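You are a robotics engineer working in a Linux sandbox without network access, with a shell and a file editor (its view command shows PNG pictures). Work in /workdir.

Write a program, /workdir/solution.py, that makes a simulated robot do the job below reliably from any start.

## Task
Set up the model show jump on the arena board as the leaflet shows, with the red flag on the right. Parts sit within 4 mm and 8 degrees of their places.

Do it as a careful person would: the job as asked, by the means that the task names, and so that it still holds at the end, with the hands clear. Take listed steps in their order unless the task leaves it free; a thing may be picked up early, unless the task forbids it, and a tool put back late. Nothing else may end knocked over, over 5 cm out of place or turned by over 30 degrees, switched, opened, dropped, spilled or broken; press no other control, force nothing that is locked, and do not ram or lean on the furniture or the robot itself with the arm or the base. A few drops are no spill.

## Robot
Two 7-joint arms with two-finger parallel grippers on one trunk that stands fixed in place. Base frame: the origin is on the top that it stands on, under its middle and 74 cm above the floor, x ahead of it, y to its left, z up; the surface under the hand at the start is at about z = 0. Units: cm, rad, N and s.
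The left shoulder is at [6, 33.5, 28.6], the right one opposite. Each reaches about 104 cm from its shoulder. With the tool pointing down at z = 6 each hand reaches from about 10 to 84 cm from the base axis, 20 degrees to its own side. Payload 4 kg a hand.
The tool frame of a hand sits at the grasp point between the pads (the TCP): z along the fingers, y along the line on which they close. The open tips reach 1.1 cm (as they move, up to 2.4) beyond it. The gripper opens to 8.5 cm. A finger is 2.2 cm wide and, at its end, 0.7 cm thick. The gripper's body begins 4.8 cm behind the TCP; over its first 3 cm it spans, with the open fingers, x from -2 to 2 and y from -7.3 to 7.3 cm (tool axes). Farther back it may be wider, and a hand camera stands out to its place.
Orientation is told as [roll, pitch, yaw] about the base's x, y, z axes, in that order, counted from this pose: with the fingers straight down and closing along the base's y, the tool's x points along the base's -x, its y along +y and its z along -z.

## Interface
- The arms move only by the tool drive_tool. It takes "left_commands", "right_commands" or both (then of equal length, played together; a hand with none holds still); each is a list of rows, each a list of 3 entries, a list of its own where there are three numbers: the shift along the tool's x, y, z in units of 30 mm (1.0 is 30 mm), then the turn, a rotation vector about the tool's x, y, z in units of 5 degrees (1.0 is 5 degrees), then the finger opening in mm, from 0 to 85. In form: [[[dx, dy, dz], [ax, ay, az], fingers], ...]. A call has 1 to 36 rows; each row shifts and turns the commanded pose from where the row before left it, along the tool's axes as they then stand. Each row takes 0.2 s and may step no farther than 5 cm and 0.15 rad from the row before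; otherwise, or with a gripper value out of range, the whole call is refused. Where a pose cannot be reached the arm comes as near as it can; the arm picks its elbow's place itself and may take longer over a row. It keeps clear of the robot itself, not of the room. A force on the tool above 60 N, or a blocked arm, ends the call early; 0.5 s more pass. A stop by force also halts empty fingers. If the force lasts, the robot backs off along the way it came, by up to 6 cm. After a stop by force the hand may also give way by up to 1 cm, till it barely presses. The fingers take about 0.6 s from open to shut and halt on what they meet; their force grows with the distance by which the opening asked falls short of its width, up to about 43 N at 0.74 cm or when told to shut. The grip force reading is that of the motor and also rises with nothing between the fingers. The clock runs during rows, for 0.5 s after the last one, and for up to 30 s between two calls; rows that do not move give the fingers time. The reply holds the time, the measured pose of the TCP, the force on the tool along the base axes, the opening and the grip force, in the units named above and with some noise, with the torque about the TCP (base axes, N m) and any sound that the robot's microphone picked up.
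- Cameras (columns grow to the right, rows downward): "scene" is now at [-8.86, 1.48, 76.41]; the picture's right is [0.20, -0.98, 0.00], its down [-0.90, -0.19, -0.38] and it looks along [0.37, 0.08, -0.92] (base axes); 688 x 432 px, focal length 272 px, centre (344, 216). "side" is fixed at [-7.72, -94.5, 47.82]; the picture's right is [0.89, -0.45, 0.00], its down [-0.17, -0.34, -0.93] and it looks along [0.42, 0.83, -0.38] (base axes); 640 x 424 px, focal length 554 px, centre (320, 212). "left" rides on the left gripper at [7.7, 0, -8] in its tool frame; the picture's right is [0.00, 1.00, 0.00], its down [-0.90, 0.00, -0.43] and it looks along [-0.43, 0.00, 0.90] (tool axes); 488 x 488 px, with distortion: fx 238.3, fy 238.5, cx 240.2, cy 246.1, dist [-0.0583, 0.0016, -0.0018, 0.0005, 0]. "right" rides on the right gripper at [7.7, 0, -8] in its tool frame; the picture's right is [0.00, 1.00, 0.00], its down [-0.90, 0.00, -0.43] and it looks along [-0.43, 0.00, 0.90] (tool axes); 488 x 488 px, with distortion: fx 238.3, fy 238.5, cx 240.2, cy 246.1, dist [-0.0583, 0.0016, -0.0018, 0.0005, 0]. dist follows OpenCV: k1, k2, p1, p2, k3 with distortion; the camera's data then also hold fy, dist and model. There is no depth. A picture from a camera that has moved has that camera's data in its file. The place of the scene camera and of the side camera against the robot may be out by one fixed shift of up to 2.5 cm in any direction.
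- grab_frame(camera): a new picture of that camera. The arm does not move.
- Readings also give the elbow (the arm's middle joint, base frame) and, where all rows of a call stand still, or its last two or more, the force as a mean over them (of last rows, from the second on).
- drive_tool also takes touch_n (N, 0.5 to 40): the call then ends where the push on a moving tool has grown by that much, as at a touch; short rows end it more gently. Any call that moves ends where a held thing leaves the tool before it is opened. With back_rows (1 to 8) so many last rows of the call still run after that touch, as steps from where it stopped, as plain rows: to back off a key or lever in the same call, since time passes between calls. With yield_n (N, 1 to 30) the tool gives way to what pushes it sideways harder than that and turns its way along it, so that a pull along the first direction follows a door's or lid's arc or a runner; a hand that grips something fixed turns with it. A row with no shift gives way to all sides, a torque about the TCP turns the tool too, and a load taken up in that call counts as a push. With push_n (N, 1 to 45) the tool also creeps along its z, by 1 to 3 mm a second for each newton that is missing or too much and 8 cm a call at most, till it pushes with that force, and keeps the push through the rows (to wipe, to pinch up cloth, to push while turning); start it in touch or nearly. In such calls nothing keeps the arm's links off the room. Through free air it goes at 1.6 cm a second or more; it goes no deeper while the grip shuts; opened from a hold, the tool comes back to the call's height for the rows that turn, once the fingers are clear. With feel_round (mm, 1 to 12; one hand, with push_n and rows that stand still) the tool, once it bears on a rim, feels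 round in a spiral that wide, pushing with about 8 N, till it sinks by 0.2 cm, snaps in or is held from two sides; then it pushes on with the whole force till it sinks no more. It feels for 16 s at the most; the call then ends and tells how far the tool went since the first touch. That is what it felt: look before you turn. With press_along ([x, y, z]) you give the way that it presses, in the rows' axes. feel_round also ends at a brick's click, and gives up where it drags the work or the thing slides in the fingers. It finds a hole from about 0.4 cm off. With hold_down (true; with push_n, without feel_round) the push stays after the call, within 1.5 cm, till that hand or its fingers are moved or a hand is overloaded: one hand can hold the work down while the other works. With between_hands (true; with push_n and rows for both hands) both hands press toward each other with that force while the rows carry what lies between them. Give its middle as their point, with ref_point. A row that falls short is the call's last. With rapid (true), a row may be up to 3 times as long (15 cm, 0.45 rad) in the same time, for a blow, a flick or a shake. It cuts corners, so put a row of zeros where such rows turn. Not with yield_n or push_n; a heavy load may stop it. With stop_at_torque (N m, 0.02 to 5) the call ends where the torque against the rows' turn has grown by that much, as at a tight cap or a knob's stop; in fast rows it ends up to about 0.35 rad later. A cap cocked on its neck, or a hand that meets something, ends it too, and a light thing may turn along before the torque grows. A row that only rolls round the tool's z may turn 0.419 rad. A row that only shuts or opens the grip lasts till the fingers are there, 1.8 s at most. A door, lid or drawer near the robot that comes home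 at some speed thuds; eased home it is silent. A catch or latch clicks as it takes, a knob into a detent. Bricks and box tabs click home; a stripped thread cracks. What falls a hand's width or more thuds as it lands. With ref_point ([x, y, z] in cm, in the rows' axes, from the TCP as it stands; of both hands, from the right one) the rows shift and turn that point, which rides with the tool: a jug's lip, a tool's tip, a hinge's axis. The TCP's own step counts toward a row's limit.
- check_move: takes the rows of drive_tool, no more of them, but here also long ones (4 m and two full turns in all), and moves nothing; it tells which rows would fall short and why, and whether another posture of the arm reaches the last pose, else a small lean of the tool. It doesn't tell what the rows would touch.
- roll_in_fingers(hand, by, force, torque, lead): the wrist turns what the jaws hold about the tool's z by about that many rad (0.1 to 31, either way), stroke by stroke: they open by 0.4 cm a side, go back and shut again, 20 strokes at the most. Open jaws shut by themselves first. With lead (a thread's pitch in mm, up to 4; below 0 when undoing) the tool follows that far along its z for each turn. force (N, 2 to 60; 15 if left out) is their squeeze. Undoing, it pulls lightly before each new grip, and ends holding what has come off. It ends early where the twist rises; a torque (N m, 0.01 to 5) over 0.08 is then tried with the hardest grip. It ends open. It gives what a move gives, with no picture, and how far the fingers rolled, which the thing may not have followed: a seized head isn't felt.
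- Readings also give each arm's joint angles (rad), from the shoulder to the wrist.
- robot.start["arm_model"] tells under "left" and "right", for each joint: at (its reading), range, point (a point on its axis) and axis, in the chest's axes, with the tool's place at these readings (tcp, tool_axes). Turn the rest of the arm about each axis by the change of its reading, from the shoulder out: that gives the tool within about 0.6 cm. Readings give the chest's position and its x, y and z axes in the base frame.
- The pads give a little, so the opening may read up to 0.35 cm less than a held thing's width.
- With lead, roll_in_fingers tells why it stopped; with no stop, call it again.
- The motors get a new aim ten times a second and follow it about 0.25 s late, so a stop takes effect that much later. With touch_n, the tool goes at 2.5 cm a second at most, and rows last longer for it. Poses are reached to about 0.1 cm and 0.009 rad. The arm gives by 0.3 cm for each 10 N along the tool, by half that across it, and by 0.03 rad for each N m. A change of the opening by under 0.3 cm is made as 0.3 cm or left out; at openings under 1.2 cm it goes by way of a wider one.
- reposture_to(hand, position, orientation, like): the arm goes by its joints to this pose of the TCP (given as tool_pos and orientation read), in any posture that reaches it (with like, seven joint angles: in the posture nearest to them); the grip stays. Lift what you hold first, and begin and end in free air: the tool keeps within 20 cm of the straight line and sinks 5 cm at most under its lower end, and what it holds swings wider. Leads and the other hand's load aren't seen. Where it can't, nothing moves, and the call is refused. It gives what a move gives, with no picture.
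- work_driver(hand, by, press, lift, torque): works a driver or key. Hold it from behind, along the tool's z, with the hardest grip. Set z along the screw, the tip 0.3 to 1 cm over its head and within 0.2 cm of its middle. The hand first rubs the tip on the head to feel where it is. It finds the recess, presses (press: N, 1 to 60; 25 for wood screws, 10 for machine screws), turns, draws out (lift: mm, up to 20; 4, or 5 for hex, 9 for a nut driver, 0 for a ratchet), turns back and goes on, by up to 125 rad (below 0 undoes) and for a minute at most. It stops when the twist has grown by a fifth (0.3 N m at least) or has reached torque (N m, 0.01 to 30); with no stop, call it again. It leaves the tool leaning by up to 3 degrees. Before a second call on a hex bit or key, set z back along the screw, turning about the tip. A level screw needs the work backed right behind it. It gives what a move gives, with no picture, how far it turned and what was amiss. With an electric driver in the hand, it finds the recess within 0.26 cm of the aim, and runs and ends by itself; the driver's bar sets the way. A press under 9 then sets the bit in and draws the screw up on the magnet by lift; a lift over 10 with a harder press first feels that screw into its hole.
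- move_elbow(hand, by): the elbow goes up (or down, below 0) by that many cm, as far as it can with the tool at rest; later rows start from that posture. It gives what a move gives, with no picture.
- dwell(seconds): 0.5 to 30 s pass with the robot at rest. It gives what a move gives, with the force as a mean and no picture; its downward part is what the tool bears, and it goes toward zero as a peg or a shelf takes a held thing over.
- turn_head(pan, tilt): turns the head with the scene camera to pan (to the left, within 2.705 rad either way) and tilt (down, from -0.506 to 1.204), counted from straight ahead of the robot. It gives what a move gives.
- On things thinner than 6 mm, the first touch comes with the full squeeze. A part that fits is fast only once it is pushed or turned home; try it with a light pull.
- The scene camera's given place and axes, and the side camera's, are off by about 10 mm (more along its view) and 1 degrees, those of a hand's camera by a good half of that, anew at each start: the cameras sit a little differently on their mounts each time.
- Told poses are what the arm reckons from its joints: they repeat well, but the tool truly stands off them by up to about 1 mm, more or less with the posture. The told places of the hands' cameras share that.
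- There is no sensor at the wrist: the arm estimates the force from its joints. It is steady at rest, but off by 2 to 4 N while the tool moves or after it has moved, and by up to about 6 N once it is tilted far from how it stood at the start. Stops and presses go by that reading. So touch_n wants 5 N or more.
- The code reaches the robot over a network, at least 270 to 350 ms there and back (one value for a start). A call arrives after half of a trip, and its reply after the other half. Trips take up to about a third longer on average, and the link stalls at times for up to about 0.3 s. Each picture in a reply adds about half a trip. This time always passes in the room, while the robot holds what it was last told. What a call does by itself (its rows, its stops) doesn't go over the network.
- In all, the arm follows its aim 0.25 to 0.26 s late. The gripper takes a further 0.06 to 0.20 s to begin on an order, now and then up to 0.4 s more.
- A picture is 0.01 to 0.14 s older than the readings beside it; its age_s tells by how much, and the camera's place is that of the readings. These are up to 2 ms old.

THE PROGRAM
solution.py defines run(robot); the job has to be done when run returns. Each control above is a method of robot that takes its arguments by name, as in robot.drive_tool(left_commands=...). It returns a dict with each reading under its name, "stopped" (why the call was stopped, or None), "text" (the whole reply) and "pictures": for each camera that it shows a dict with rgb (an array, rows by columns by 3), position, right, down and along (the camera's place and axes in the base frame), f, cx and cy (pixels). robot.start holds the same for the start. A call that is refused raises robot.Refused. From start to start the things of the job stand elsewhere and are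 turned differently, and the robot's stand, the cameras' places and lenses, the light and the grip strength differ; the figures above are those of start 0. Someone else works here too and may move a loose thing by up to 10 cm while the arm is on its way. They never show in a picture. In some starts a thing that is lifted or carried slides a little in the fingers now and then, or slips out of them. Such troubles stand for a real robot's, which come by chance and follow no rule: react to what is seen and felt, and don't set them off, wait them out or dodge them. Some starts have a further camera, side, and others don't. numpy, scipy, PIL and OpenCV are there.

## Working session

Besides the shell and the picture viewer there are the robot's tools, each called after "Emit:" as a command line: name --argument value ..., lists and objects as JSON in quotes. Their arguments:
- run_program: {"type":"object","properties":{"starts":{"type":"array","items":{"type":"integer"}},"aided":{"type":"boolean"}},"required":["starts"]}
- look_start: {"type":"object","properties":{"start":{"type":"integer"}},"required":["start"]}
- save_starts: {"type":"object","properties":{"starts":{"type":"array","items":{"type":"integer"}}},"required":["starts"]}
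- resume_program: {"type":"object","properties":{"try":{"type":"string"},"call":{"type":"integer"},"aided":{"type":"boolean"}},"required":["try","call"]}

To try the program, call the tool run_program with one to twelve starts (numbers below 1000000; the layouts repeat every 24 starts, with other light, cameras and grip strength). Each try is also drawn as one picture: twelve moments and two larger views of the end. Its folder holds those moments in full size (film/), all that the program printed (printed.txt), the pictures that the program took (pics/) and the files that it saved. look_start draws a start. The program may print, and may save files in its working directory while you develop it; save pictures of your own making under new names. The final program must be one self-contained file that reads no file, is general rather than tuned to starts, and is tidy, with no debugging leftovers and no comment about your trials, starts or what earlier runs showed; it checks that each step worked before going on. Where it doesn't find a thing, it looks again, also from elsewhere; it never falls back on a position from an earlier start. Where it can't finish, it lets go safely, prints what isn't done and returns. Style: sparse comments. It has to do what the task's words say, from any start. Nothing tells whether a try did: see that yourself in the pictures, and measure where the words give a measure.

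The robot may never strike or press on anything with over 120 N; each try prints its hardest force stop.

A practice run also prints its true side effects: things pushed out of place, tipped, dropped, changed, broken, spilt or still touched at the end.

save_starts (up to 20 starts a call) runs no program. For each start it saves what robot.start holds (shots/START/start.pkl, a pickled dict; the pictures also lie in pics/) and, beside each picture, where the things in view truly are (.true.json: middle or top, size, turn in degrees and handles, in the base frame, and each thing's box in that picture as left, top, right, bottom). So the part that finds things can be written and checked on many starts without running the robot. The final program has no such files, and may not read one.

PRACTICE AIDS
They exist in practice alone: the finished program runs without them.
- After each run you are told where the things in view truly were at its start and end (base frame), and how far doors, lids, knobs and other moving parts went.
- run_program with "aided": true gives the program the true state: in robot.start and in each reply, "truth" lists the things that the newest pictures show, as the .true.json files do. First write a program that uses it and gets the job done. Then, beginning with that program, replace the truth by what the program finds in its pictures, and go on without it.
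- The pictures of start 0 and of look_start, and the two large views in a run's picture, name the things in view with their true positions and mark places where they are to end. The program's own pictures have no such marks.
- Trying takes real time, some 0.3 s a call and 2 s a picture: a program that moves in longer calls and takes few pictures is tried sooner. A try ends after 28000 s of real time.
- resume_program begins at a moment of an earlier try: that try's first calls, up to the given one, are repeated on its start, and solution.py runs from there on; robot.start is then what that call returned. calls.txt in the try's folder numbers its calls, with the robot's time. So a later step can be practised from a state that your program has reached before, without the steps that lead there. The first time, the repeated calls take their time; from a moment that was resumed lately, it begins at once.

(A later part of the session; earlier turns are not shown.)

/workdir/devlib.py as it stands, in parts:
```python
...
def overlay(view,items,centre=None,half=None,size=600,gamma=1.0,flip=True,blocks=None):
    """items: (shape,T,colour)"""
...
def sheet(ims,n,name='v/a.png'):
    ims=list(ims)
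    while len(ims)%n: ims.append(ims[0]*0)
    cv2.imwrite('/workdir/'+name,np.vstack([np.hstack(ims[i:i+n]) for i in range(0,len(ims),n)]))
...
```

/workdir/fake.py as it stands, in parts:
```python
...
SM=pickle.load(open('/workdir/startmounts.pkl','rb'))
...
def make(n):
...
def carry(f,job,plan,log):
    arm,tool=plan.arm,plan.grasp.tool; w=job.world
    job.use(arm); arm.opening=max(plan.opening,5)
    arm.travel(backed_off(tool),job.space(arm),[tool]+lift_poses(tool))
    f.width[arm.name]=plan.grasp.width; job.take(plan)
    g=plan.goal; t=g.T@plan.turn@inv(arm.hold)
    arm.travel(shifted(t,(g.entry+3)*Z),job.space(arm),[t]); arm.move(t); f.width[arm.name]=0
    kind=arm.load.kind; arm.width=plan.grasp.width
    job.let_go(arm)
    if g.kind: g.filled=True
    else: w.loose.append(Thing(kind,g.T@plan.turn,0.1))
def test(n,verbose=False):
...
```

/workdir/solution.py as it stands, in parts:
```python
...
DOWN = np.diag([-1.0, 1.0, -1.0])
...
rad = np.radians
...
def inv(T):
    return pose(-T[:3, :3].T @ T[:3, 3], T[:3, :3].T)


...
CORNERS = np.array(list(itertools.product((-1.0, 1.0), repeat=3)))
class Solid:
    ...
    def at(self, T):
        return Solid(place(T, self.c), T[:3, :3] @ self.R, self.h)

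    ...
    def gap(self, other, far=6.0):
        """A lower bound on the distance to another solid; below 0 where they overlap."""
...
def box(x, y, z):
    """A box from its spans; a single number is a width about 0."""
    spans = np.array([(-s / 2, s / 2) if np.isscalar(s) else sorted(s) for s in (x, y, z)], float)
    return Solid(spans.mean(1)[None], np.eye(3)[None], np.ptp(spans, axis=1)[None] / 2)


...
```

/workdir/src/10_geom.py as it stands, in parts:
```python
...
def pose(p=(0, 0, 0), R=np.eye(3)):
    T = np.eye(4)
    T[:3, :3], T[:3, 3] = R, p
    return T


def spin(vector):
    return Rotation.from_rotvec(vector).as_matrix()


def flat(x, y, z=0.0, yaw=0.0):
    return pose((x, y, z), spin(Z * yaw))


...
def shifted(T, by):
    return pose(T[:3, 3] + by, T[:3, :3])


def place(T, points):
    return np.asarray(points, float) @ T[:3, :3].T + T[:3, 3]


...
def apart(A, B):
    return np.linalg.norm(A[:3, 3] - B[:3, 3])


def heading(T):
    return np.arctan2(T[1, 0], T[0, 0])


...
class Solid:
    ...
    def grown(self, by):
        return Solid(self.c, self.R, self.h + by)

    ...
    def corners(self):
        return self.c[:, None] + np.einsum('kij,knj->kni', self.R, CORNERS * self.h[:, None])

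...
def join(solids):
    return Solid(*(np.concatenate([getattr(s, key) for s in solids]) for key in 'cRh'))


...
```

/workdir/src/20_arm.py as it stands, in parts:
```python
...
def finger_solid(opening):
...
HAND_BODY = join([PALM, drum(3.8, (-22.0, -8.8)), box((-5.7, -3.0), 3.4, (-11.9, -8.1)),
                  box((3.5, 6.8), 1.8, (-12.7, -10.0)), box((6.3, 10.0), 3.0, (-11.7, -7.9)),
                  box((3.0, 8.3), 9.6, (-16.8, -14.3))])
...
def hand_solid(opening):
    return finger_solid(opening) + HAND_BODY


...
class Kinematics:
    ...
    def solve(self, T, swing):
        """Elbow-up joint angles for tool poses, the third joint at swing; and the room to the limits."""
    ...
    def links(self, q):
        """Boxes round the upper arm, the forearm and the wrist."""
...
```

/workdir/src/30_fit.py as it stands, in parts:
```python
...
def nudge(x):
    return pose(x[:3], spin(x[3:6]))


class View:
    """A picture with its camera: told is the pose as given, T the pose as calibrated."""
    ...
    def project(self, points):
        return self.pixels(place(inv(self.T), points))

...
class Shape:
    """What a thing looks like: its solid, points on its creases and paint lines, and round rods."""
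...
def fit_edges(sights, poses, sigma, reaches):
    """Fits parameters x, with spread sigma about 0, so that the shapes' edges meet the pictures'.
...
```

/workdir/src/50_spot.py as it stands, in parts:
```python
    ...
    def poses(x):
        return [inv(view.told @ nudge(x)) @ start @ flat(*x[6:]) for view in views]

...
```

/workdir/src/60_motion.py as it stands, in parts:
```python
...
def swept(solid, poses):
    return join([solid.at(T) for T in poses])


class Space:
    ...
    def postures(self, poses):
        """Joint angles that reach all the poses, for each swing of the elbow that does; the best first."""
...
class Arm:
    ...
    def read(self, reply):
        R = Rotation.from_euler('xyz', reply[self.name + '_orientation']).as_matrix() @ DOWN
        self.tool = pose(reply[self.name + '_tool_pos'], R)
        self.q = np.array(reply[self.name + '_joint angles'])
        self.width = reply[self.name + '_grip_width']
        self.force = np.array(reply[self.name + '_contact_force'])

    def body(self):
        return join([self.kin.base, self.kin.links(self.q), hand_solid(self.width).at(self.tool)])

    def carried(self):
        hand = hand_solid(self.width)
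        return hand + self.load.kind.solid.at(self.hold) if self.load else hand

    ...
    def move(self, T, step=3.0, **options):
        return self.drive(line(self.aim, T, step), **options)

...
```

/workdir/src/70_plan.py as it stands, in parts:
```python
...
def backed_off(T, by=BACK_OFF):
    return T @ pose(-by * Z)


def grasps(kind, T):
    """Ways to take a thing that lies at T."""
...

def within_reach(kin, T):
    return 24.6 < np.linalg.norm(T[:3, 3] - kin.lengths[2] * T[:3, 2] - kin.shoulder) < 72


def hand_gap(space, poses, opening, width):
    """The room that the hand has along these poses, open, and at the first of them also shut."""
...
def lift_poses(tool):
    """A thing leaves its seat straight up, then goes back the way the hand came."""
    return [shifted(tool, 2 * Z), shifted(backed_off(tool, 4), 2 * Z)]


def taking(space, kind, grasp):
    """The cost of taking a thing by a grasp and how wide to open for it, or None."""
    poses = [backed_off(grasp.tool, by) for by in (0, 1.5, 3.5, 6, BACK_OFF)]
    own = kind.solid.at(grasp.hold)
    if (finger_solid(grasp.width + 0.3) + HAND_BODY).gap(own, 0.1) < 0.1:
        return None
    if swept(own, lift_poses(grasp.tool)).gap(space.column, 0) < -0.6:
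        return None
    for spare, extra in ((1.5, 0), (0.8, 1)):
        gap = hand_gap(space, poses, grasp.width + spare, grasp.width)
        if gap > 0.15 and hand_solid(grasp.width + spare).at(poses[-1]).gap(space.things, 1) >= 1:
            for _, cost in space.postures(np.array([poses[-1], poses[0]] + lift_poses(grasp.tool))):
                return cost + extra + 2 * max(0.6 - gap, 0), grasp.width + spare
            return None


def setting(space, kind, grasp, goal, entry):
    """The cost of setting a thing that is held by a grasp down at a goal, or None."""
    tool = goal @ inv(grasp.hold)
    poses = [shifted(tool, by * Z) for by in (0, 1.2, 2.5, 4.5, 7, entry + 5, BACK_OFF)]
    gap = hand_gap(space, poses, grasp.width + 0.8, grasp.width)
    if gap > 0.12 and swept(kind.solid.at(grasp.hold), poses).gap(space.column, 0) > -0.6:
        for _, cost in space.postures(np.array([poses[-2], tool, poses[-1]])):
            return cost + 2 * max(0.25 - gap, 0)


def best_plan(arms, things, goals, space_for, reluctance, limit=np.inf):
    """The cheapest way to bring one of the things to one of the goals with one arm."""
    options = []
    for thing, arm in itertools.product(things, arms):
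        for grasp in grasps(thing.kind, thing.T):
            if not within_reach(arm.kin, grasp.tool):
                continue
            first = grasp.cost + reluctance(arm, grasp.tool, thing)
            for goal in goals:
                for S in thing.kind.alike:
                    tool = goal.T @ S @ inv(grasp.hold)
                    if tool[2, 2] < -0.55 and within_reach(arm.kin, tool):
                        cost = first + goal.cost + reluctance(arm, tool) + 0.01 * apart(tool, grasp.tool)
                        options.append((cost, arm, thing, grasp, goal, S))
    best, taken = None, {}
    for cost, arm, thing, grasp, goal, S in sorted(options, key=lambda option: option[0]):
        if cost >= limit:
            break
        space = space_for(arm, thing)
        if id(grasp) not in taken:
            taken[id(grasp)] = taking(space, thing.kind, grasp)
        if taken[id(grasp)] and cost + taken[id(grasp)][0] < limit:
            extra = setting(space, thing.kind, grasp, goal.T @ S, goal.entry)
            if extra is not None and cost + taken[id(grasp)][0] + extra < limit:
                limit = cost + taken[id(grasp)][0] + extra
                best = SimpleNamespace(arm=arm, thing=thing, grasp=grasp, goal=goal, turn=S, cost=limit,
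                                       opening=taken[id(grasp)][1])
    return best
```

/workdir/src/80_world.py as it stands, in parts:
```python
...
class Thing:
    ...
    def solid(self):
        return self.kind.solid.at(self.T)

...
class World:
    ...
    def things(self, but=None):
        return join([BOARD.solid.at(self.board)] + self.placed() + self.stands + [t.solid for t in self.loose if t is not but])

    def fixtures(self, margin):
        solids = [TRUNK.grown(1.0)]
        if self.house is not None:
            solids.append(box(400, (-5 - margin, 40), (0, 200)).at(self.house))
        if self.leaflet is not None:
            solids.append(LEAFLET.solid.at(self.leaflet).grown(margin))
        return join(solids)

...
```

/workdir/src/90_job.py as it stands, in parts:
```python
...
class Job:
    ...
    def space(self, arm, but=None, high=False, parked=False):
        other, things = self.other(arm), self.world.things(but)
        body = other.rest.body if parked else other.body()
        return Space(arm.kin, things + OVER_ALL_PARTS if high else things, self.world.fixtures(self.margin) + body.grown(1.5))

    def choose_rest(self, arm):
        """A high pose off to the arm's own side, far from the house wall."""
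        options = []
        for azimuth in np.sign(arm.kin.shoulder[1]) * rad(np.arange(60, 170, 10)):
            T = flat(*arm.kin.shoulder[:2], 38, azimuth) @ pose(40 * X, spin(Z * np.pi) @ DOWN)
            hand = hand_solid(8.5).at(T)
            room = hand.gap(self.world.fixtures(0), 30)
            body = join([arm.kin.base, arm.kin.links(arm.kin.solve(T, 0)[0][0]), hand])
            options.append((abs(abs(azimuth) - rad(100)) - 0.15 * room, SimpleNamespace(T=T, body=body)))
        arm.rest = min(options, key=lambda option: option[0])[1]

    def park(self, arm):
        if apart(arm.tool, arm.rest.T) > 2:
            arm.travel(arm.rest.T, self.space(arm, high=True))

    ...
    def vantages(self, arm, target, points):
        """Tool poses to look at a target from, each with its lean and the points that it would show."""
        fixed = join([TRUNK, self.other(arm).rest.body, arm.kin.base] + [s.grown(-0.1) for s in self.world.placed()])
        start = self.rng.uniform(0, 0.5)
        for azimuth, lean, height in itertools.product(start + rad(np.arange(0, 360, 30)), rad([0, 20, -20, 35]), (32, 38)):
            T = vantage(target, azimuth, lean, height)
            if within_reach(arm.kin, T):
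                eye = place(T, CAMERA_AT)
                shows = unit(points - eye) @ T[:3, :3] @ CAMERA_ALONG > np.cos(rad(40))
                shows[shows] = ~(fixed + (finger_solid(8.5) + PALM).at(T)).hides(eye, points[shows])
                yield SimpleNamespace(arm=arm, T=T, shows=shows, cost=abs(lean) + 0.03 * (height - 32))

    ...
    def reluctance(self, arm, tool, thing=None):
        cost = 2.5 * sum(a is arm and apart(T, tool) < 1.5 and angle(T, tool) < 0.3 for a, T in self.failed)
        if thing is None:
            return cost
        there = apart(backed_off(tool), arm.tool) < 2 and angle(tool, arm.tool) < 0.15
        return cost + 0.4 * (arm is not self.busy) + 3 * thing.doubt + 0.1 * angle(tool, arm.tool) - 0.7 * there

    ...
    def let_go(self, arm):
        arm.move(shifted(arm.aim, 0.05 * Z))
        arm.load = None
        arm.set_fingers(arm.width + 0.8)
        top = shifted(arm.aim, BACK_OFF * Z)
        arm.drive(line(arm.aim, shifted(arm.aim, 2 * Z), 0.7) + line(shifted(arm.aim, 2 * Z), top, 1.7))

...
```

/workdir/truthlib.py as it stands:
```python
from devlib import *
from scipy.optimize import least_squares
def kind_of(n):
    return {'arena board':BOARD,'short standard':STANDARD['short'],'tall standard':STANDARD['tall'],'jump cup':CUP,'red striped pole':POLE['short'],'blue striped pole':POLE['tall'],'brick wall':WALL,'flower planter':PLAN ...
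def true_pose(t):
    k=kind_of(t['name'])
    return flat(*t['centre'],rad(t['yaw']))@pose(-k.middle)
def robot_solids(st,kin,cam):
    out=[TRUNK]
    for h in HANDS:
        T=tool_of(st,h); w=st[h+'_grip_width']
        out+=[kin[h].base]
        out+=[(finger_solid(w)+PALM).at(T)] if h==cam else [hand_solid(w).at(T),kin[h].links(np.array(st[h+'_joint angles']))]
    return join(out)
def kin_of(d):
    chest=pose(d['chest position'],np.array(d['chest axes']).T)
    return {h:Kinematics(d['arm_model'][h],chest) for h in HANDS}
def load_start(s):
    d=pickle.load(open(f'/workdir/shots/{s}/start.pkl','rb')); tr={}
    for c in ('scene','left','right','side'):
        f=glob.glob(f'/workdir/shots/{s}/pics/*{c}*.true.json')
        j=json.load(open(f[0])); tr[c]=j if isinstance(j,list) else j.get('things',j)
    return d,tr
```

```bash
cd /workdir; python - <<'E'
s=open('fake.py').read()
s=s.replace("arm.move(t); f.width[arm.name]=0\n","arm.move(t)\n").replace("    job.let_go(arm)\n","    job.let_go(arm); f.width[arm.name]=0\n")
open('fake.py','w').write(s)
E
export OMP_NUM_THREADS=1 OPENBLAS_NUM_THREADS=1; (timeout 550 python fake.py 0 1 2 3 4 5 6 7 8 9 10 11 > v/f1.txt 2>&1 &  timeout 550 python fake.py 12 13 14 15 16 17 18 19 20 21 22 23 > v/f2.txt 2>&1; wait); cat v/f1.txt v/f2.txt
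```

```text
0 done sim 474 cpu 9 room 0.14 wall:l0 plan:l0 plan:r0 stan:r0 stan:l0 stan:l0 stan:l0 cup:l0* cup:r0* cup:r0 cup:r12 pole:r0 pole:r0 flag:r0 flag:r0
1 FAIL sim 364 cpu 16 room 0.26 wall:r0 plan:r0 plan:r0 stan:l0 stan:l0 stan:l0 stan:l0 cup:l0 cup:l0* cup>STAGE:r12(c3.4)* cup:l0 TROUBLE no way to take the cup
Traceback (most recent call last):
  File "/workdir/fake.py", line 76, in <module>
    for n in (map(int,sys.argv[1:]) if sys.argv[1:] else range(24)): test(n)
                                                                     ~~~~^^^
  File "/workdir/fake.py", line 58, in test
    for a in job.arms: job.park(a)
                       ~~~~~~~~^^^
  File "/workdir/src/90_job.py", line 48, in park
    arm.travel(arm.rest.T, self.space(arm, high=True))
    ~~~~~~~~~~^^^^^^^^^^^^^^^^^^^^^^^^^^^^^^^^^^^^^^^^
  File "/workdir/src/60_motion.py", line 179, in travel
    raise Trouble(f'no clear way for the {self.name} arm')
devlib.Trouble: no clear way for the right arm
12 FAIL sim 20 cpu 5 room 0.48 wall:l12 TROUBLE no clear way for the left arm
13 FAIL sim 290 cpu 7 room 0.36 wall:r24 plan:r12 plan:r12 stan:r0 stan:r0 stan:r0 stan:r0 cup:r0 cup:r0 cup:l12 TROUBLE no clear way for the left arm
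14 done sim 503 cpu 14 room 0.22 wall:r0* plan:r0 plan>STAGE:r24(c3.9)* plan:r0 stan:l0 stan:l0 stan:l0 stan:l12* cup:l0 cup:l0 cup:l0 cup:r24(c4.8) pole:l12 pole:l12 flag:r24 flag:r0
Traceback (most recent call last):
  File "/workdir/fake.py", line 76, in <module>
    for n in (map(int,sys.argv[1:]) if sys.argv[1:] else range(24)): test(n)
                                                                     ~~~~^^^
  File "/workdir/fake.py", line 58, in test
    for a in job.arms: job.park(a)
                       ~~~~~~~~^^^
  File "/workdir/src/90_job.py", line 48, in park
    arm.travel(arm.rest.T, self.space(arm, high=True))
    ~~~~~~~~~~^^^^^^^^^^^^^^^^^^^^^^^^^^^^^^^^^^^^^^^^
  File "/workdir/src/60_motion.py", line 179, in travel
    raise Trouble(f'no clear way for the {self.name} arm')
devlib.Trouble: no clear way for the right arm
```

```bash
cd /workdir; cat >> devlib.py <<'E'
def plan_view(items,size=500,k=3.0,c=(25,0)):
    """items: (solid,colour); top view"""
    im=np.full((size,size,3),255,np.uint8); P=lambda p:(int(size/2-k*(p[1]-c[1])),int(size/2-k*(p[0]-c[0])))
    for sol,col in items:
        for cs in sol.corners(): cv2.polylines(im,[cv2.convexHull(np.array([P(p) for p in cs]))],True,col,1)
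    im[0]=0; im[:,0]=0
    return im
def job_view(job,extra=(),**kw):
    return plan_view([(job.world.things(),(0,120,0)),(job.world.fixtures(0),(128,128,128))]+[(a.body(),(255,0,0)) for a in job.arms]+[(s,(0,0,255)) for s in extra],**kw)
E
cat > t1.py <<'E'
from fake import *
ims=[]
for n in (2,15,23):
    f,job=make(n); ims.append(job_view(job,[a.rest.body for a in job.arms]))
    for a in job.arms:
        sp=job.space(a,high=True)
        print(n,a.name,a.tool[:3,3],a.carried().at(a.tool).gap(sp.column),a.kin.links(a.q).gap(sp.fixtures),[c for q,c in sp.postures(a.rest.T[None])])
for n in (1,12,13):
    f,job=test(n); ims.append(job_view(job))
sheet(ims,3)
E
export OMP_NUM_THREADS=1; python t1.py
```

```text
2 left [48.76 43.4  31.59] 6.0 6.0 [np.float64(0.0), np.float64(0.2), np.float64(0.2), np.float64(0.4), np.float64(0.4)]
2 right [45.55 -6.38 28.1 ] 3.1248087033387684 6.0 [np.float64(0.2), np.float64(0.4), np.float64(0.5668368076295907), np.float64(1.4331062947808135)]
15 left [51.18 39.61 25.1 ] 6.0 6.0 [np.float64(0.0), np.float64(0.2), np.float64(0.2), np.float64(0.4), np.float64(0.4)]
15 right [37.58 -1.05 32.21] 6.0 6.0 [np.float64(0.2), np.float64(0.4), np.float64(0.5669987575438165), np.float64(1.4345444201052402)]
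23 left [46.05 28.74 27.95] 6.0 6.0 [np.float64(0.0), np.float64(0.2), np.float64(0.2), np.float64(0.4), np.float64(0.4)]
23 right [45.02 -9.36 30.62] 6.0 6.0 [np.float64(0.0), np.float64(0.2), np.float64(0.4), np.float64(1.279719924592633)]
1 FAIL sim 364 cpu 15 room 0.26 wall:r0 plan:r0 plan:r0 stan:l0 stan:l0 stan:l0 stan:l0 cup:l0 cup:l0* cup>STAGE:r12(c3.4)* cup:l0 TROUBLE no way to take the cup
12 FAIL sim 20 cpu 5 room 0.48 wall:l12 TROUBLE no clear way for the left arm
13 FAIL sim 290 cpu 6 room 0.36 wall:r24 plan:r12 plan:r12 stan:r0 stan:r0 stan:r0 stan:r0 cup:r0 cup:r0 cup:l12 TROUBLE no clear way for the left arm
```

View /workdir/v/a.png

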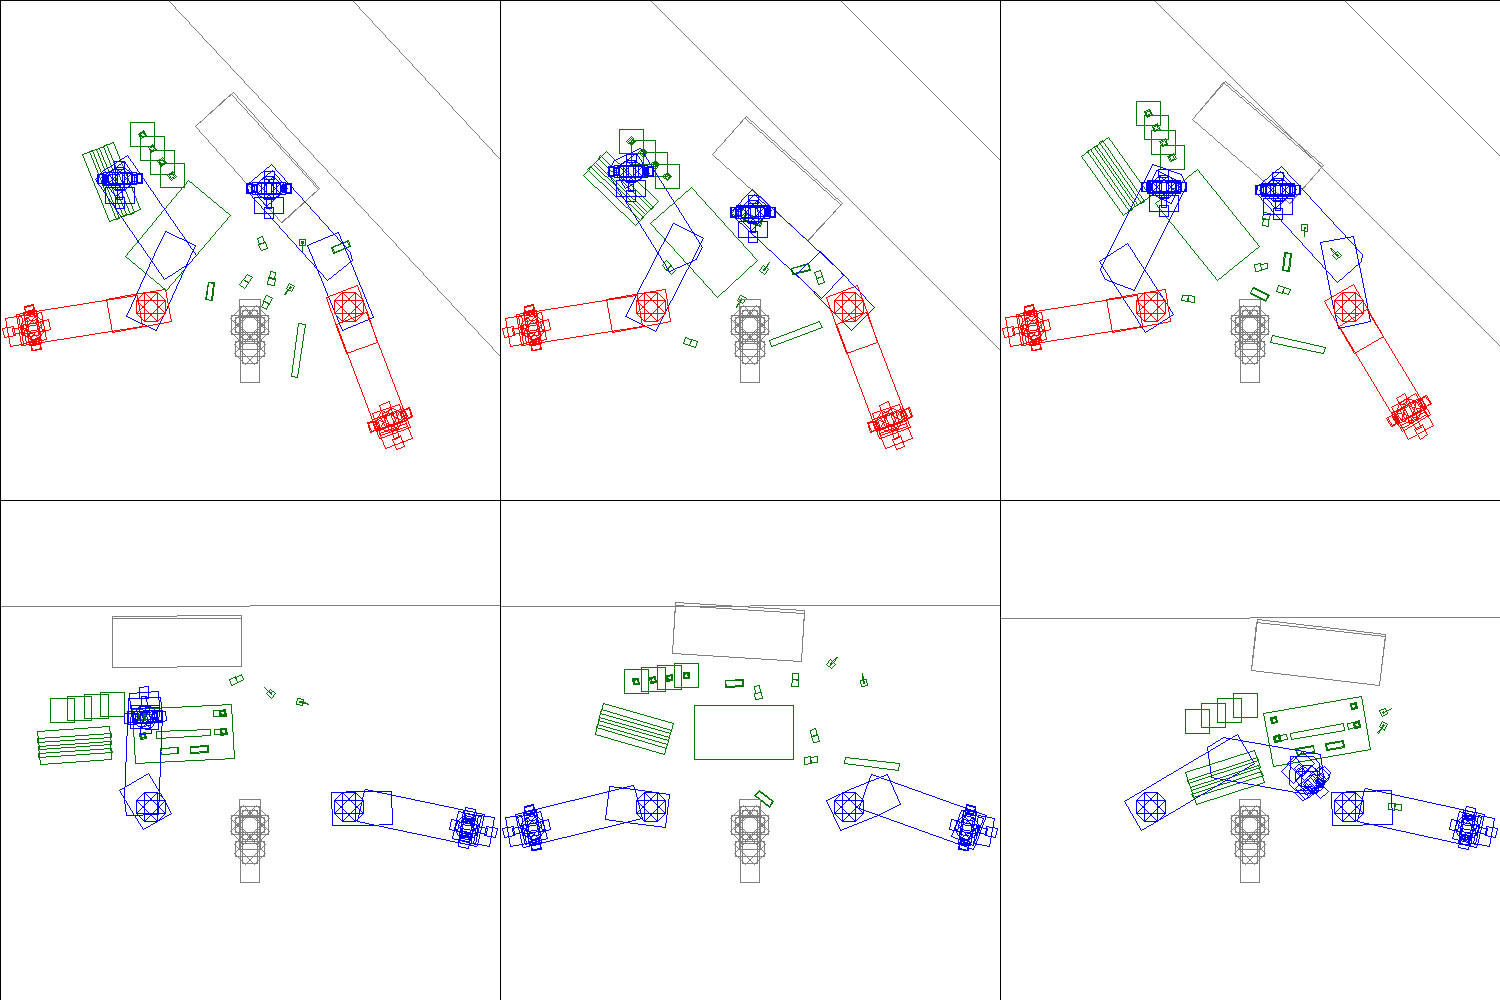

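```bash
cd /workdir; python - <<'E'
p='/workdir/src/90_job.py'; s=open(p).read()
old=s[s.index("    def choose_rest(self, arm):"):s.index("    def park(self, arm):")]
new='''    def choose_rest(self, arm):
        """A high, folded pose, as far round to the arm's own side as the house wall allows."""
        for azimuth in np.sign(arm.kin.shoulder[1]) * rad(np.arange(-40, 101, 10)):
            T = flat(*arm.kin.shoulder[:2], 50, azimuth) @ pose(31 * X, spin(Z * np.pi) @ DOWN)
            hand = hand_solid(8.5).at(T)
            if hand.gap(self.world.fixtures(self.margin), 2) >= 2 or not arm.rest:
                body = join([arm.kin.base, arm.kin.links(arm.kin.solve(T, 0)[0][0]), hand])
                arm.rest = SimpleNamespace(T=T, body=body)
            else:
                break

'''
s=s.replace(old,new); open(p,'w').write(s)
p='/workdir/src/70_plan.py'; s=open(p).read()
s=s.replace('''def within_reach(kin, T):
    return 24.6 < np.linalg.norm(T[:3, 3] - kin.lengths[2] * T[:3, 2] - kin.shoulder) < 72
''','''def stretch(kin, T):
    """The cost of reaching far; infinite where the wrist would be too near or too far."""
    wrist = np.linalg.norm(T[:3, 3] - kin.lengths[2] * T[:3, 2] - kin.shoulder)
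    return 0.06 * max(wrist - 55, 0) if 24.6 < wrist < 71 else np.inf
''')
s=s.replace('''            if not within_reach(arm.kin, grasp.tool):
                continue
            first = grasp.cost + reluctance(arm, grasp.tool, thing)
            for goal in goals:
                for S in thing.kind.alike:
                    tool = goal.T @ S @ inv(grasp.hold)
                    if tool[2, 2] < -0.55 and within_reach(arm.kin, tool):
                        cost = first + goal.cost + reluctance(arm, tool) + 0.01 * apart(tool, grasp.tool)
                        options.append((cost, arm, thing, grasp, goal, S))
''','''            first = grasp.cost + stretch(arm.kin, grasp.tool) + reluctance(arm, grasp.tool, thing)
            for goal, S in itertools.product(goals if first < limit else [], thing.kind.alike):
                tool = goal.T @ S @ inv(grasp.hold)
                cost = first + goal.cost + stretch(arm.kin, tool) + 0.01 * apart(tool, grasp.tool)
                if tool[2, 2] < -0.55 and cost < limit:
                    options.append((cost + reluctance(arm, tool), arm, thing, grasp, goal, S))
''')
s=s.replace("np.array([poses[-1], poses[0]] + lift_poses(grasp.tool))","np.array([poses[-1], poses[0], *lift_poses(grasp.tool), shifted(poses[-1], 8 * Z)])")
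s=s.replace("np.array([poses[-2], tool, poses[-1]])","np.array([poses[-2], tool, shifted(tool, 15 * Z)])")
open(p,'w').write(s)
p='/workdir/src/90_job.py'; s=open(p).read()
s=s.replace("if within_reach(arm.kin, T):","if stretch(arm.kin, T) < 1:")
open(p,'w').write(s)
s=open('fake.py').read()
s=s.replace("    for a in job.arms: job.park(a)\n","    for a in job.arms: job.park(a)\n    log.append('rest %s'%[a.rest.T[:2,3].round() for a in job.arms][1])\n")
open('fake.py','w').write(s)
E
cat > fk.sh <<'E'
export OMP_NUM_THREADS=1 OPENBLAS_NUM_THREADS=1; (timeout 570 python fake.py 0 1 2 3 4 5 6 7 8 9 10 11 > v/f1.txt 2>&1 &  timeout 570 python fake.py 12 13 14 15 16 17 18 19 20 21 22 23 > v/f2.txt 2>&1; wait); cat v/f1.txt v/f2.txt
E
sh fk.sh
```

```text
0 done sim 512 cpu 8 room 0.14 rest [  1. -64.] wall:l0 plan:r0* plan:r0* stan:l0* stan:l0 stan:l0 stan:l0 cup:l0 cup:r0* cup:r0 cup:r12 pole:r0 pole:r0 flag:r0 flag:r0
1 FAIL sim 354 cpu 16 room 0.14 rest [  1. -64.] wall:r0 plan:r0 plan:r0* stan:l0* stan:l0 stan:l0 stan:l0 cup:l0 cup:r0 cup>STAGE:r12(c3.8) cup:l0 TROUBLE no way to take the cup
2 FAIL sim 369 cpu 21 room 0.11 rest [ 33. -18.] wall:l0* plan:r0 plan:r12 stan:l0 stan:l45(c3.3) stan:l0 stan:l12 cup:l0 cup:l0 cup:l12 cup>STAGE:r24(c9.8)*[9s] cup:r0 TROUBLE no clear way for the right arm
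3 done sim 522 cpu 12 room 0.14 rest [  1. -64.] wall:l0 plan:l0 plan:r0 stan:l0* stan:l12 stan:l0 stan:l24 cup:l0 cup:l0 cup:r0 cup:r37* pole:l12* pole:l0 flag:l0 flag>STAGE:r0(c3.9)* flag:r12
4 done sim 506 cpu 10 room 0.14 rest [  1. -64.] wall:l12 plan:r0 plan:r0 stan:l0 stan:l0 stan:l0 stan:l0 cup:l0 cup:l0 cup:l0 cup:l24(c3.8) pole:l0 pole:l0* flag:l0 flag>STAGE:r45(c5.5) flag:l0
5 done sim 470 cpu 10 room 0.14 rest [  1. -64.] wall:l0 plan:l0 plan:l12 stan:l0 stan:l0 stan:l0 stan:l0 cup:l0 cup:l0 cup:l12 cup:l0 pole:l24 pole:l12 flag:r0* flag>STAGE:r37(c5.1) flag:l0
6 done sim 476 cpu 7 room 0.14 rest [  1. -64.] wall:l0 plan:l0 plan:l24 stan:l0 stan:l0 stan:l0 stan:l0 cup:l0 cup:l0* cup:r0* cup:r12* pole:l12* pole:l12 flag:r0 flag:r12
7 done sim 502 cpu 8 room 0.14 rest [  1. -64.] wall:l0 plan:r0 plan:r24* stan:l0* stan:l0 stan:l0 stan:l0 cup:l0 cup:r0* cup:r0 cup:l24 pole:l24 pole:l12 flag:l24 flag:l0
8 done sim 465 cpu 7 room 0.14 rest [  1. -64.] wall:r0 plan:r0 plan:r0 stan:l0* stan:l0 stan:l0 stan:l0 cup:l0 cup:r0* cup:r0 cup:r0 pole:l12 pole:l12 flag:r0 flag:l0*
9 done sim 482 cpu 7 room 0.14 rest [  1. -64.] wall:r0 plan:r0 plan:l0* stan:l0 stan:l0 stan:l0 stan:l0 cup:r0 cup:r0* cup:l12* cup:r37(c3.1)* pole:r0 pole:r0 flag:r12 flag:r0
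10 done sim 463 cpu 7 room 0.14 rest [  1. -64.] wall:l0 plan:r0* plan:r0 stan:l0 stan:l0 stan:l0 stan:l0 cup:l0* cup:l0 cup:l0 cup:l12 pole:l0 pole:l0 flag:l0 flag:l0*
11 done sim 453 cpu 8 room 0.14 rest [  1. -64.] wall:l0 plan:l0 plan:l0 stan:l0 stan:l0 stan:l0 stan:l0 cup:l0 cup:l0 cup:l0 cup:r0 pole:r24(c3.1) pole:l12 flag:l0 flag:r0
12 done sim 475 cpu 12 room 0.12 rest [  1. -64.] wall:l24 plan:l0* plan:l24(c3.3)* stan:l0 stan:l0 stan:l0 stan:l0 cup:l0 cup:l0 cup:l0 cup>STAGE:l0 cup:l0 pole:l12 pole:l0 flag:r0 flag:r0
13 done sim 450 cpu 9 room 0.14 rest [  1. -64.] wall:r24 plan:r12 plan:r12 stan:r0 stan:r0 stan:r0 stan:r0 cup:r0 cup:r0 cup:l12 cup:r24 pole:r0 pole:r0 flag:r0 flag:r0
14 FAIL sim 72 cpu 6 room 0.14 rest [  1. -64.] wall:l12 plan:l0 TROUBLE no way to take the planter
15 FAIL sim 285 cpu 8 room 0.14 rest [ 33. -17.] wall:l0* plan:l12 plan:r24* stan:l0 stan:l0 stan:l0 stan:l0 cup:l0 cup:r0* cup:r0 TROUBLE no clear way for the right arm
16 done sim 489 cpu 13 room 0.14 rest [  1. -64.] wall:r12 plan:r0 plan:l0 stan:l0 stan:l0 stan:l0 stan:l0 cup:l0 cup:l0 cup:r0 cup:r0 pole:r12 pole:l12 flag:r0* flag>STAGE:r45(c7.0) flag:r0
17 FAIL sim 259 cpu 11 room 0.14 rest [  1. -64.] wall:l0 plan:l0 plan:l12(c3.0) stan:l0 stan:l0 stan:l0 stan:l0 cup:l0* cup:l0 TROUBLE no way to take the cup
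18 done sim 454 cpu 10 room 0.04 rest [  1. -64.] wall:l0 plan:r0 plan:r0 stan:l0 stan:l37(c4.9)* stan:l0 stan:l24 cup:l0 cup:l0 cup:r12* cup:r24(c3.8) pole:l12 pole:l0 flag:l0 flag:l24*
19 done sim 493 cpu 16 room 0.13 rest [  1. -64.] wall:r0 plan:r0* plan:r12 stan:l0* stan:l12 stan:l0* stan:l24* cup:l0* cup:l0 cup:l12 cup>STAGE:l0(c4.2)[8s] cup:l24 pole:l0 pole:l12 flag:l12 flag:l0
20 done sim 468 cpu 13 room 0.12 rest [  1. -64.] wall:r0* plan:r0 plan:r0 stan:l0 stan:l12 stan:l0 stan:l12 cup:l0 cup:l0 cup:l12 cup>STAGE:l0(c4.1) cup:l24 pole:l0 pole:l12 flag:l12 flag:l0
21 done sim 575 cpu 8 room 0.14 rest [  1. -64.] wall:l0 plan:l0 plan:r0 stan:l0 stan:l0* stan:l0* stan:l0 cup:l0* cup:r0* cup:r0 cup:l12* pole:r12* pole:r12 flag:r0* flag:r0
22 done sim 500 cpu 9 room 0.11 rest [  1. -64.] wall:l12 plan:r0* plan:r12 stan:l0* stan:l12 stan:l0 stan:l0 cup:l0 cup:l0 cup:l12 cup:r0* pole:l12 pole:l12 flag:r0 flag:l12
23 done sim 490 cpu 19 room 0.14 rest [ 33. -17.] wall:l0* plan:l12 plan:r24(c3.9)* stan:l0 stan:l0 stan:l0 stan:l12* cup:l0 cup:l0* cup:l0 cup:l37(c3.4) pole:l0 pole:l0 flag:l0*[6s] flag:l24
```

```bash
cd /workdir; cat > t2.py <<'E'
from fake import *
from collections import Counter
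ims=[]
for n in map(int,sys.argv[1:]):
    f,job=test(n); w=job.world; ims.append(job_view(job,k=6,c=(25,0),size=600))
    slots=next(filter(None,([s for s in st if not s.filled] for st in w.steps)),None)
    if not slots: continue
    print([s.name for s in slots],[a.tool[:3,3] for a in job.arms],[a.load for a in job.arms])
    for t in w.loose:
        if t.kind is not slots[0].kind: continue
        print(t.T[:3,3],np.degrees(heading(t.T)).round())
        for arm in job.arms:
            sp=job.space(arm,t,parked=True); C=Counter(); ok=[]
            for g in grasps(t.kind,t.T):
                if stretch(arm.kin,g.tool)>9: C['reach']+=1; continue
                poses = [backed_off(g.tool, by) for by in (0, 1.5, 3.5, 6, BACK_OFF)]
                own=t.kind.solid.at(g.hold); H=swept(hand_solid(g.width+0.8),poses)
                if (finger_solid(g.width + 0.3) + HAND_BODY).gap(own, 0.1) < 0.1: C['own']+=1
                elif swept(own, lift_poses(g.tool)).gap(sp.column, 0) < -0.6: C['loadcol']+=1
                elif H.gap(sp.column,0)<0: C['col']+=1
                elif hand_gap(sp,poses,g.width+0.8,g.width)<=0.15: C['things']+=1
                elif taking(sp,t.kind,g) is None: C['posture']+=1
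                else: ok.append((round(np.degrees(np.arccos(-g.tool[2,2]))),g.width))
            print('  ',arm.name,dict(C),sorted(set(ok)))
sheet(ims,3)
E
export OMP_NUM_THREADS=1; python t2.py 1 14 17
```

```text
1 FAIL sim 354 cpu 14 room 0.14 rest [  1. -64.] wall:r0 plan:r0 plan:r0* stan:l0* stan:l0 stan:l0 stan:l0 cup:l0 cup:r0 cup>STAGE:r12(c3.8) cup:l0 TROUBLE no way to take the cup
['the cup on the left short standard'] [array([35.94 , 34.952, 22.099]), array([  0.627, -63.519,  50.   ])] [None, None]
[47.988  5.471  0.   ] -67.0
   left {'col': 98, 'reach': 6} []
   right {'col': 90, 'reach': 14} []
14 FAIL sim 72 cpu 6 room 0.14 rest [  1. -64.] wall:l12 plan:l0 TROUBLE no way to take the planter
['the right planter'] [array([34.131, 18.119, 12.532]), array([  0.627, -63.529,  50.   ])] [None, None]
[7.  7.1 0. ] 61.0
   left {'col': 56, 'reach': 52, 'loadcol': 24} []
   right {'col': 84, 'posture': 21, 'loadcol': 6, 'reach': 18, 'things': 3} []
17 FAIL sim 259 cpu 11 room 0.14 rest [  1. -64.] wall:l0 plan:l0 plan:l12(c3.0) stan:l0 stan:l0 stan:l0 stan:l0 cup:l0* cup:l0 TROUBLE no way to take the cup
['the cup on the left short standard', 'the cup on the left tall standard'] [array([34.962,  5.446, 22.099]), array([  0.6 , -63.51,  50.  ])] [None, None]
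[46.835 22.243  0.   ] -127.0
   left {'col': 100, 'reach': 12} []
   right {'col': 70, 'reach': 42} []
[47.572  6.78   0.   ] 137.0
   left {'col': 100, 'reach': 8} []
   right {'col': 94, 'reach': 14} []
```

```bash
cd /workdir; cat > t3.py <<'E'
from fake import *
ims=[]
for n in (1,17,14,4,16,5):
    f,job=make(n); w=job.world; v=job.overview
    c=v.project(w.leaflet[:3,3]+[-6,0,2])
    ims.append(overlay(v,[(LEAFLET.shape,w.leaflet,(0,0,255))],centre=c,half=115,size=620,flip=False))
sheet(ims,3)
E
python t3.py
```

```text
(no output)
```

View /workdir/v/a.png

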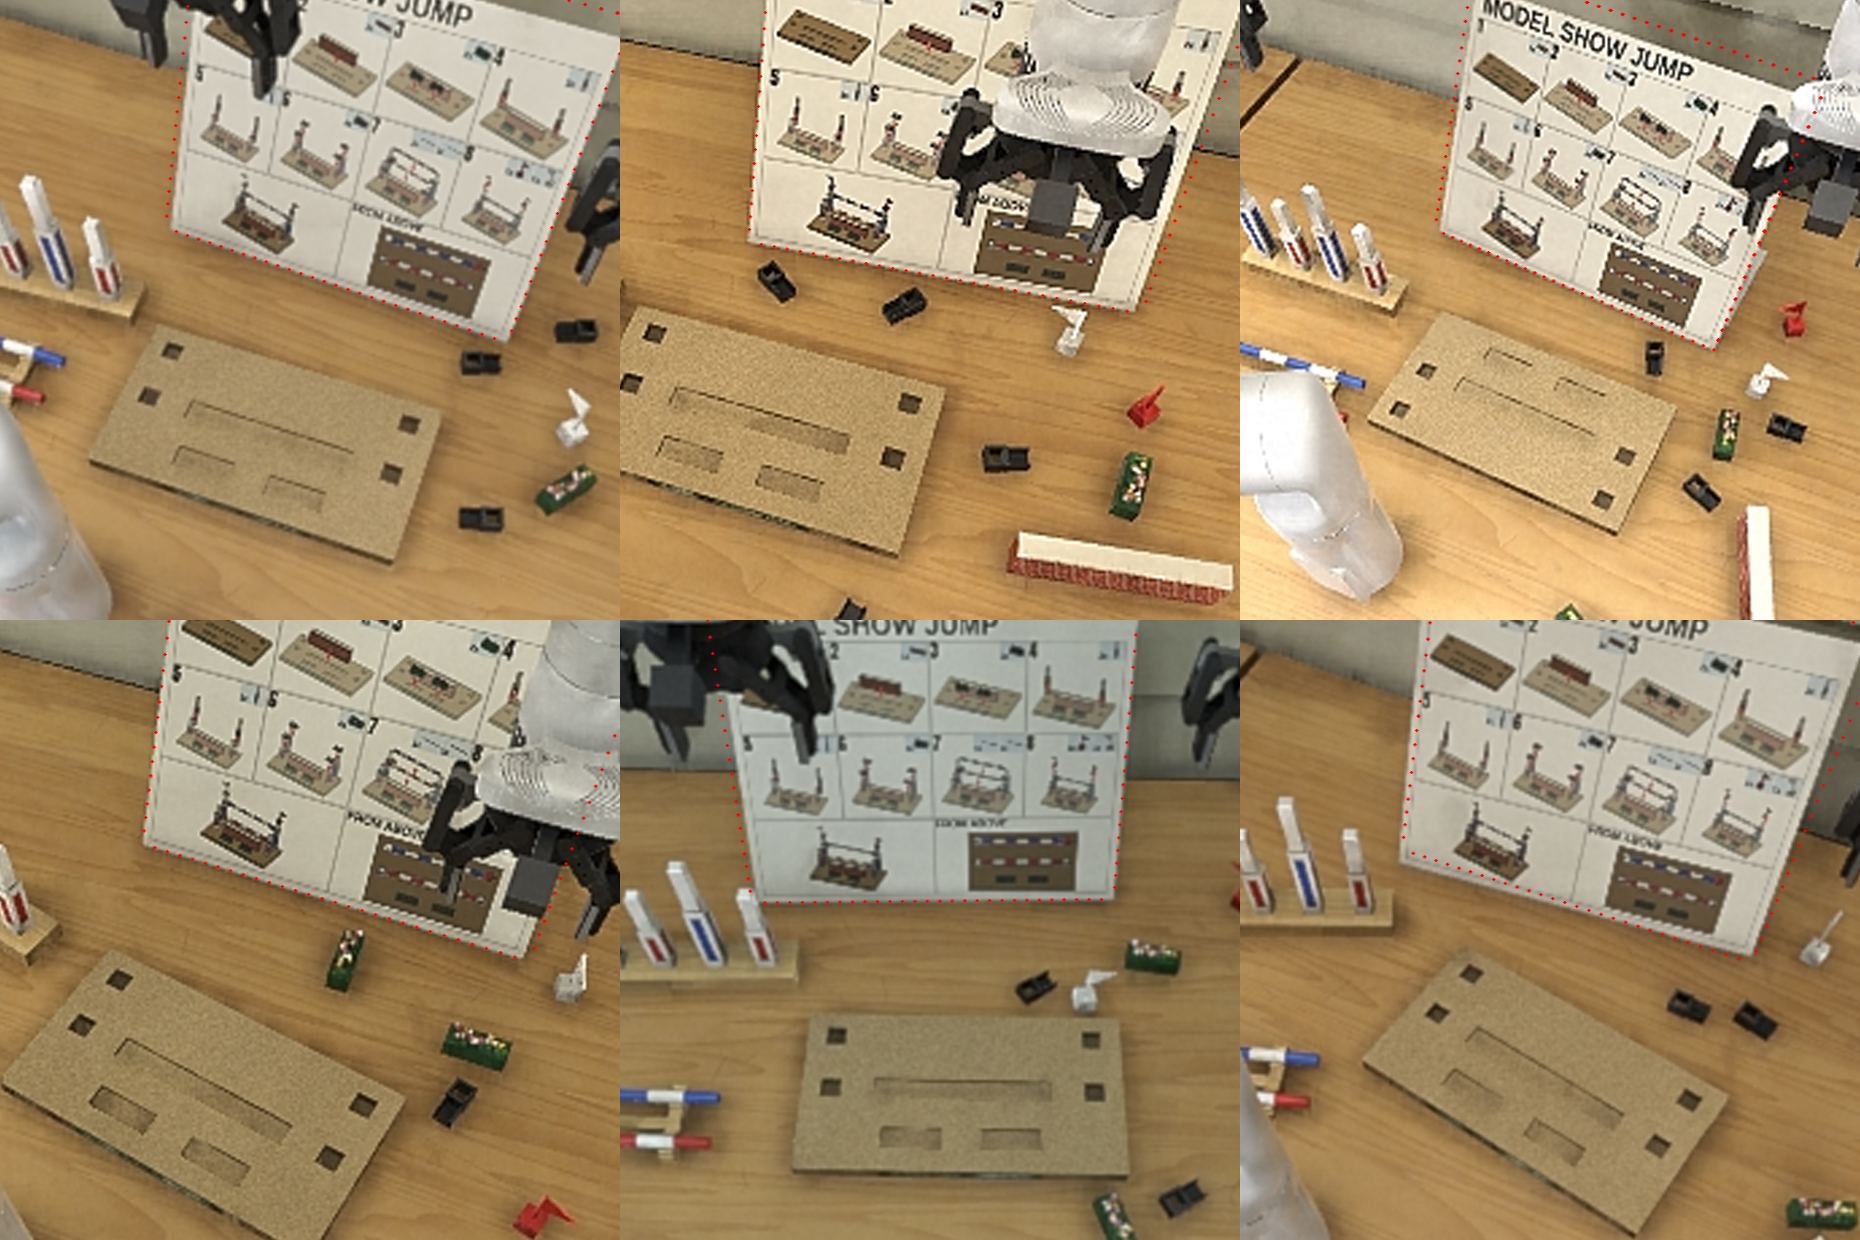

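```bash
cd /workdir; cat > t4.py <<'E'
from fake import *
ims=[]
for n in (1,14,4,16,5,13,21,8,0,10):
    f,job=make(n); w=job.world
    views=[]
    for c in ('scene','side'):
        v=View(f.start['pictures'][c],SM[n,c]); v.robot=robot_solids(f.start,f.kin,c).grown(0.6); views.append(v)
    # each border line as its own shape
    def ln(a,b): return Shape(box(.01,.01,.01),1.0,creased=box(.001,.001,.001),lines=[[a,b]])
    S=[ln((-20,0,0),(20,0,0)),ln((-20,0,0),(20,0,0)),ln((0,0,1),(0,0,28)),ln((0,0,1),(0,0,28))]
    def P(x):
        B=w.leaflet@flat(x[0],x[1],0,x[2])@pose(R=spin(-X*(rad(30)+x[3])))
        return [B,B@pose(Z*(30.5+x[5])),B@pose(X*(21+x[4])),B@pose(-X*(21+x[4]))]
    sights=[(v,s,v.robot+w.things()) for v in views for s in S]
    r=fit_edges(sights,lambda x:[inv(v.T)@T for v in views for T in P(x)],[1,1,.03,.05,1,1.5],[7,5,4,3,2,2])
    print(n,'dxy',r.x[:2],'yaw %.1f lean %.1f width %.1f len %.1f'%(np.degrees(r.x[2]),30+np.degrees(r.x[3]),42+2*r.x[4],30.5+r.x[5]),np.round(r.score,1))
    if len(ims)<6: ims+=[overlay(v,[(s,T,(0,0,255)) for s,T in zip(S,P(r.x))],flip=False,size=500) for v in views]
sheet(ims,3)
E
python t4.py
```

```text
Traceback (most recent call last):
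  File "/workdir/t4.py", line 7, in <module>
    v=View(f.start['pictures'][c],SM[n,c]); v.robot=robot_solids(f.start,f.kin,c).grown(0.6); views.append(v)
                                  ~~^^^^^
KeyError: (1, 'side')
```

```bash
cd /workdir; python - <<'E'
s=open('t4.py').read()
s=s.replace("v=View(f.start['pictures'][c],SM[n,c]); v.robot=robot_solids(f.start,f.kin,c).grown(0.6); views.append(v)","""v=View(f.start['pictures'][c],SM.get((n,c),np.eye(4))); v.robot=robot_solids(f.start,f.kin,c).grown(0.6); views.append(v)
        if c=='side':
            ts=[t for t in f.tr[c] if kind_of(t['name']) and 0<t['box'][0] and t['box'][2]<639 and t['box'][1]>0 and t['box'][3]<423]
            def miss(x):
                v.T=v.told@nudge(x); o=[]
                for t in ts:
                    uv=v.project(place(flat(*t['centre'],rad(t['yaw'])),CORNERS*np.array(t['size'])/2))
                    o+=list((uv.min(0)+uv.max(0))/2-(np.array(t['box'][:2])+t['box'][2:])/2)
                return np.append(o,x/([2]*3+[.02]*3))
            r=least_squares(miss,np.zeros(6),loss='soft_l1'); miss(r.x); print('  side',r.x,np.median(np.abs(r.fun)))""")
s=s.replace("[7,5,4,3,2,2]","[12,9,7,5,4,3,2,2]")
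open('t4.py','w').write(s)
E
python t4.py
```

```text
  side [-1.183  2.053  1.77   0.009 -0.006 -0.004] 0.48528550390684266
1 dxy [ 0.409 -0.   ] yaw 0.0 lean 29.4 width 42.2 len 30.3 [1.  1.  1.  1.  0.2 1.  0.6 0.9]
  side [-1.324  0.371 -0.507  0.002  0.015 -0.021] 0.4111571459417007
14 dxy [0.429 0.031] yaw 0.2 lean 30.2 width 42.3 len 30.2 [1.  1.  1.  1.  0.9 1.  1.  0.9]
  side [ 0.361  0.822  0.767  0.003  0.018 -0.014] 0.3765250183123031
4 dxy [ 0.285 -0.063] yaw 0.4 lean 30.9 width 43.4 len 30.3 [1.  1.  0.  1.  0.9 1.  1.  0.6]
  side [ 0.535  0.657  0.243  0.009  0.011 -0.03 ] 0.4505989283001592
16 dxy [ 0.271 -0.166] yaw -0.6 lean 31.0 width 42.3 len 30.4 [1.  1.  1.  1.  0.1 0.8 1.  0.9]
  side [ 0.873 -0.826 -0.339 -0.007 -0.001 -0.006] 0.38777795647436797
5 dxy [ 0.138 -0.586] yaw 3.8 lean 28.4 width 42.1 len 30.4 [1.  1.  1.  1.  1.  0.6 0.7 0.4]
  side [ 1.515  0.175 -0.267 -0.005 -0.004  0.001] 0.46100583619717383
13 dxy [ 0.029 -0.106] yaw -0.2 lean 30.2 width 42.8 len 30.3 [1.  1.  1.  0.  1.  0.4 0.8 1. ]
  side [ 0.088  1.364 -1.382  0.007  0.008 -0.015] 0.6711770686676659
21 dxy [-0.938  0.588] yaw -2.3 lean 30.6 width 42.4 len 30.2 [1.  1.  1.  1.  0.8 0.8 1.  0.8]
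  side [ 0.361 -0.262  1.86  -0.008 -0.005  0.005] 0.4686663561186748
8 dxy [-0.377 -0.079] yaw -0.1 lean 29.4 width 42.2 len 30.3 [1.  1.  1.  1.  0.8 0.3 0.8 1. ]Traceback (most recent call last):
  File "/workdir/t4.py", line 9, in <module>
    ts=[t for t in f.tr[c] if kind_of(t['name']) and 0<t['box'][0] and t['box'][2]<639 and t['box'][1]>0 and t['box'][3]<423]
                                                       ~^^^^^^^
KeyError: 'box'
```

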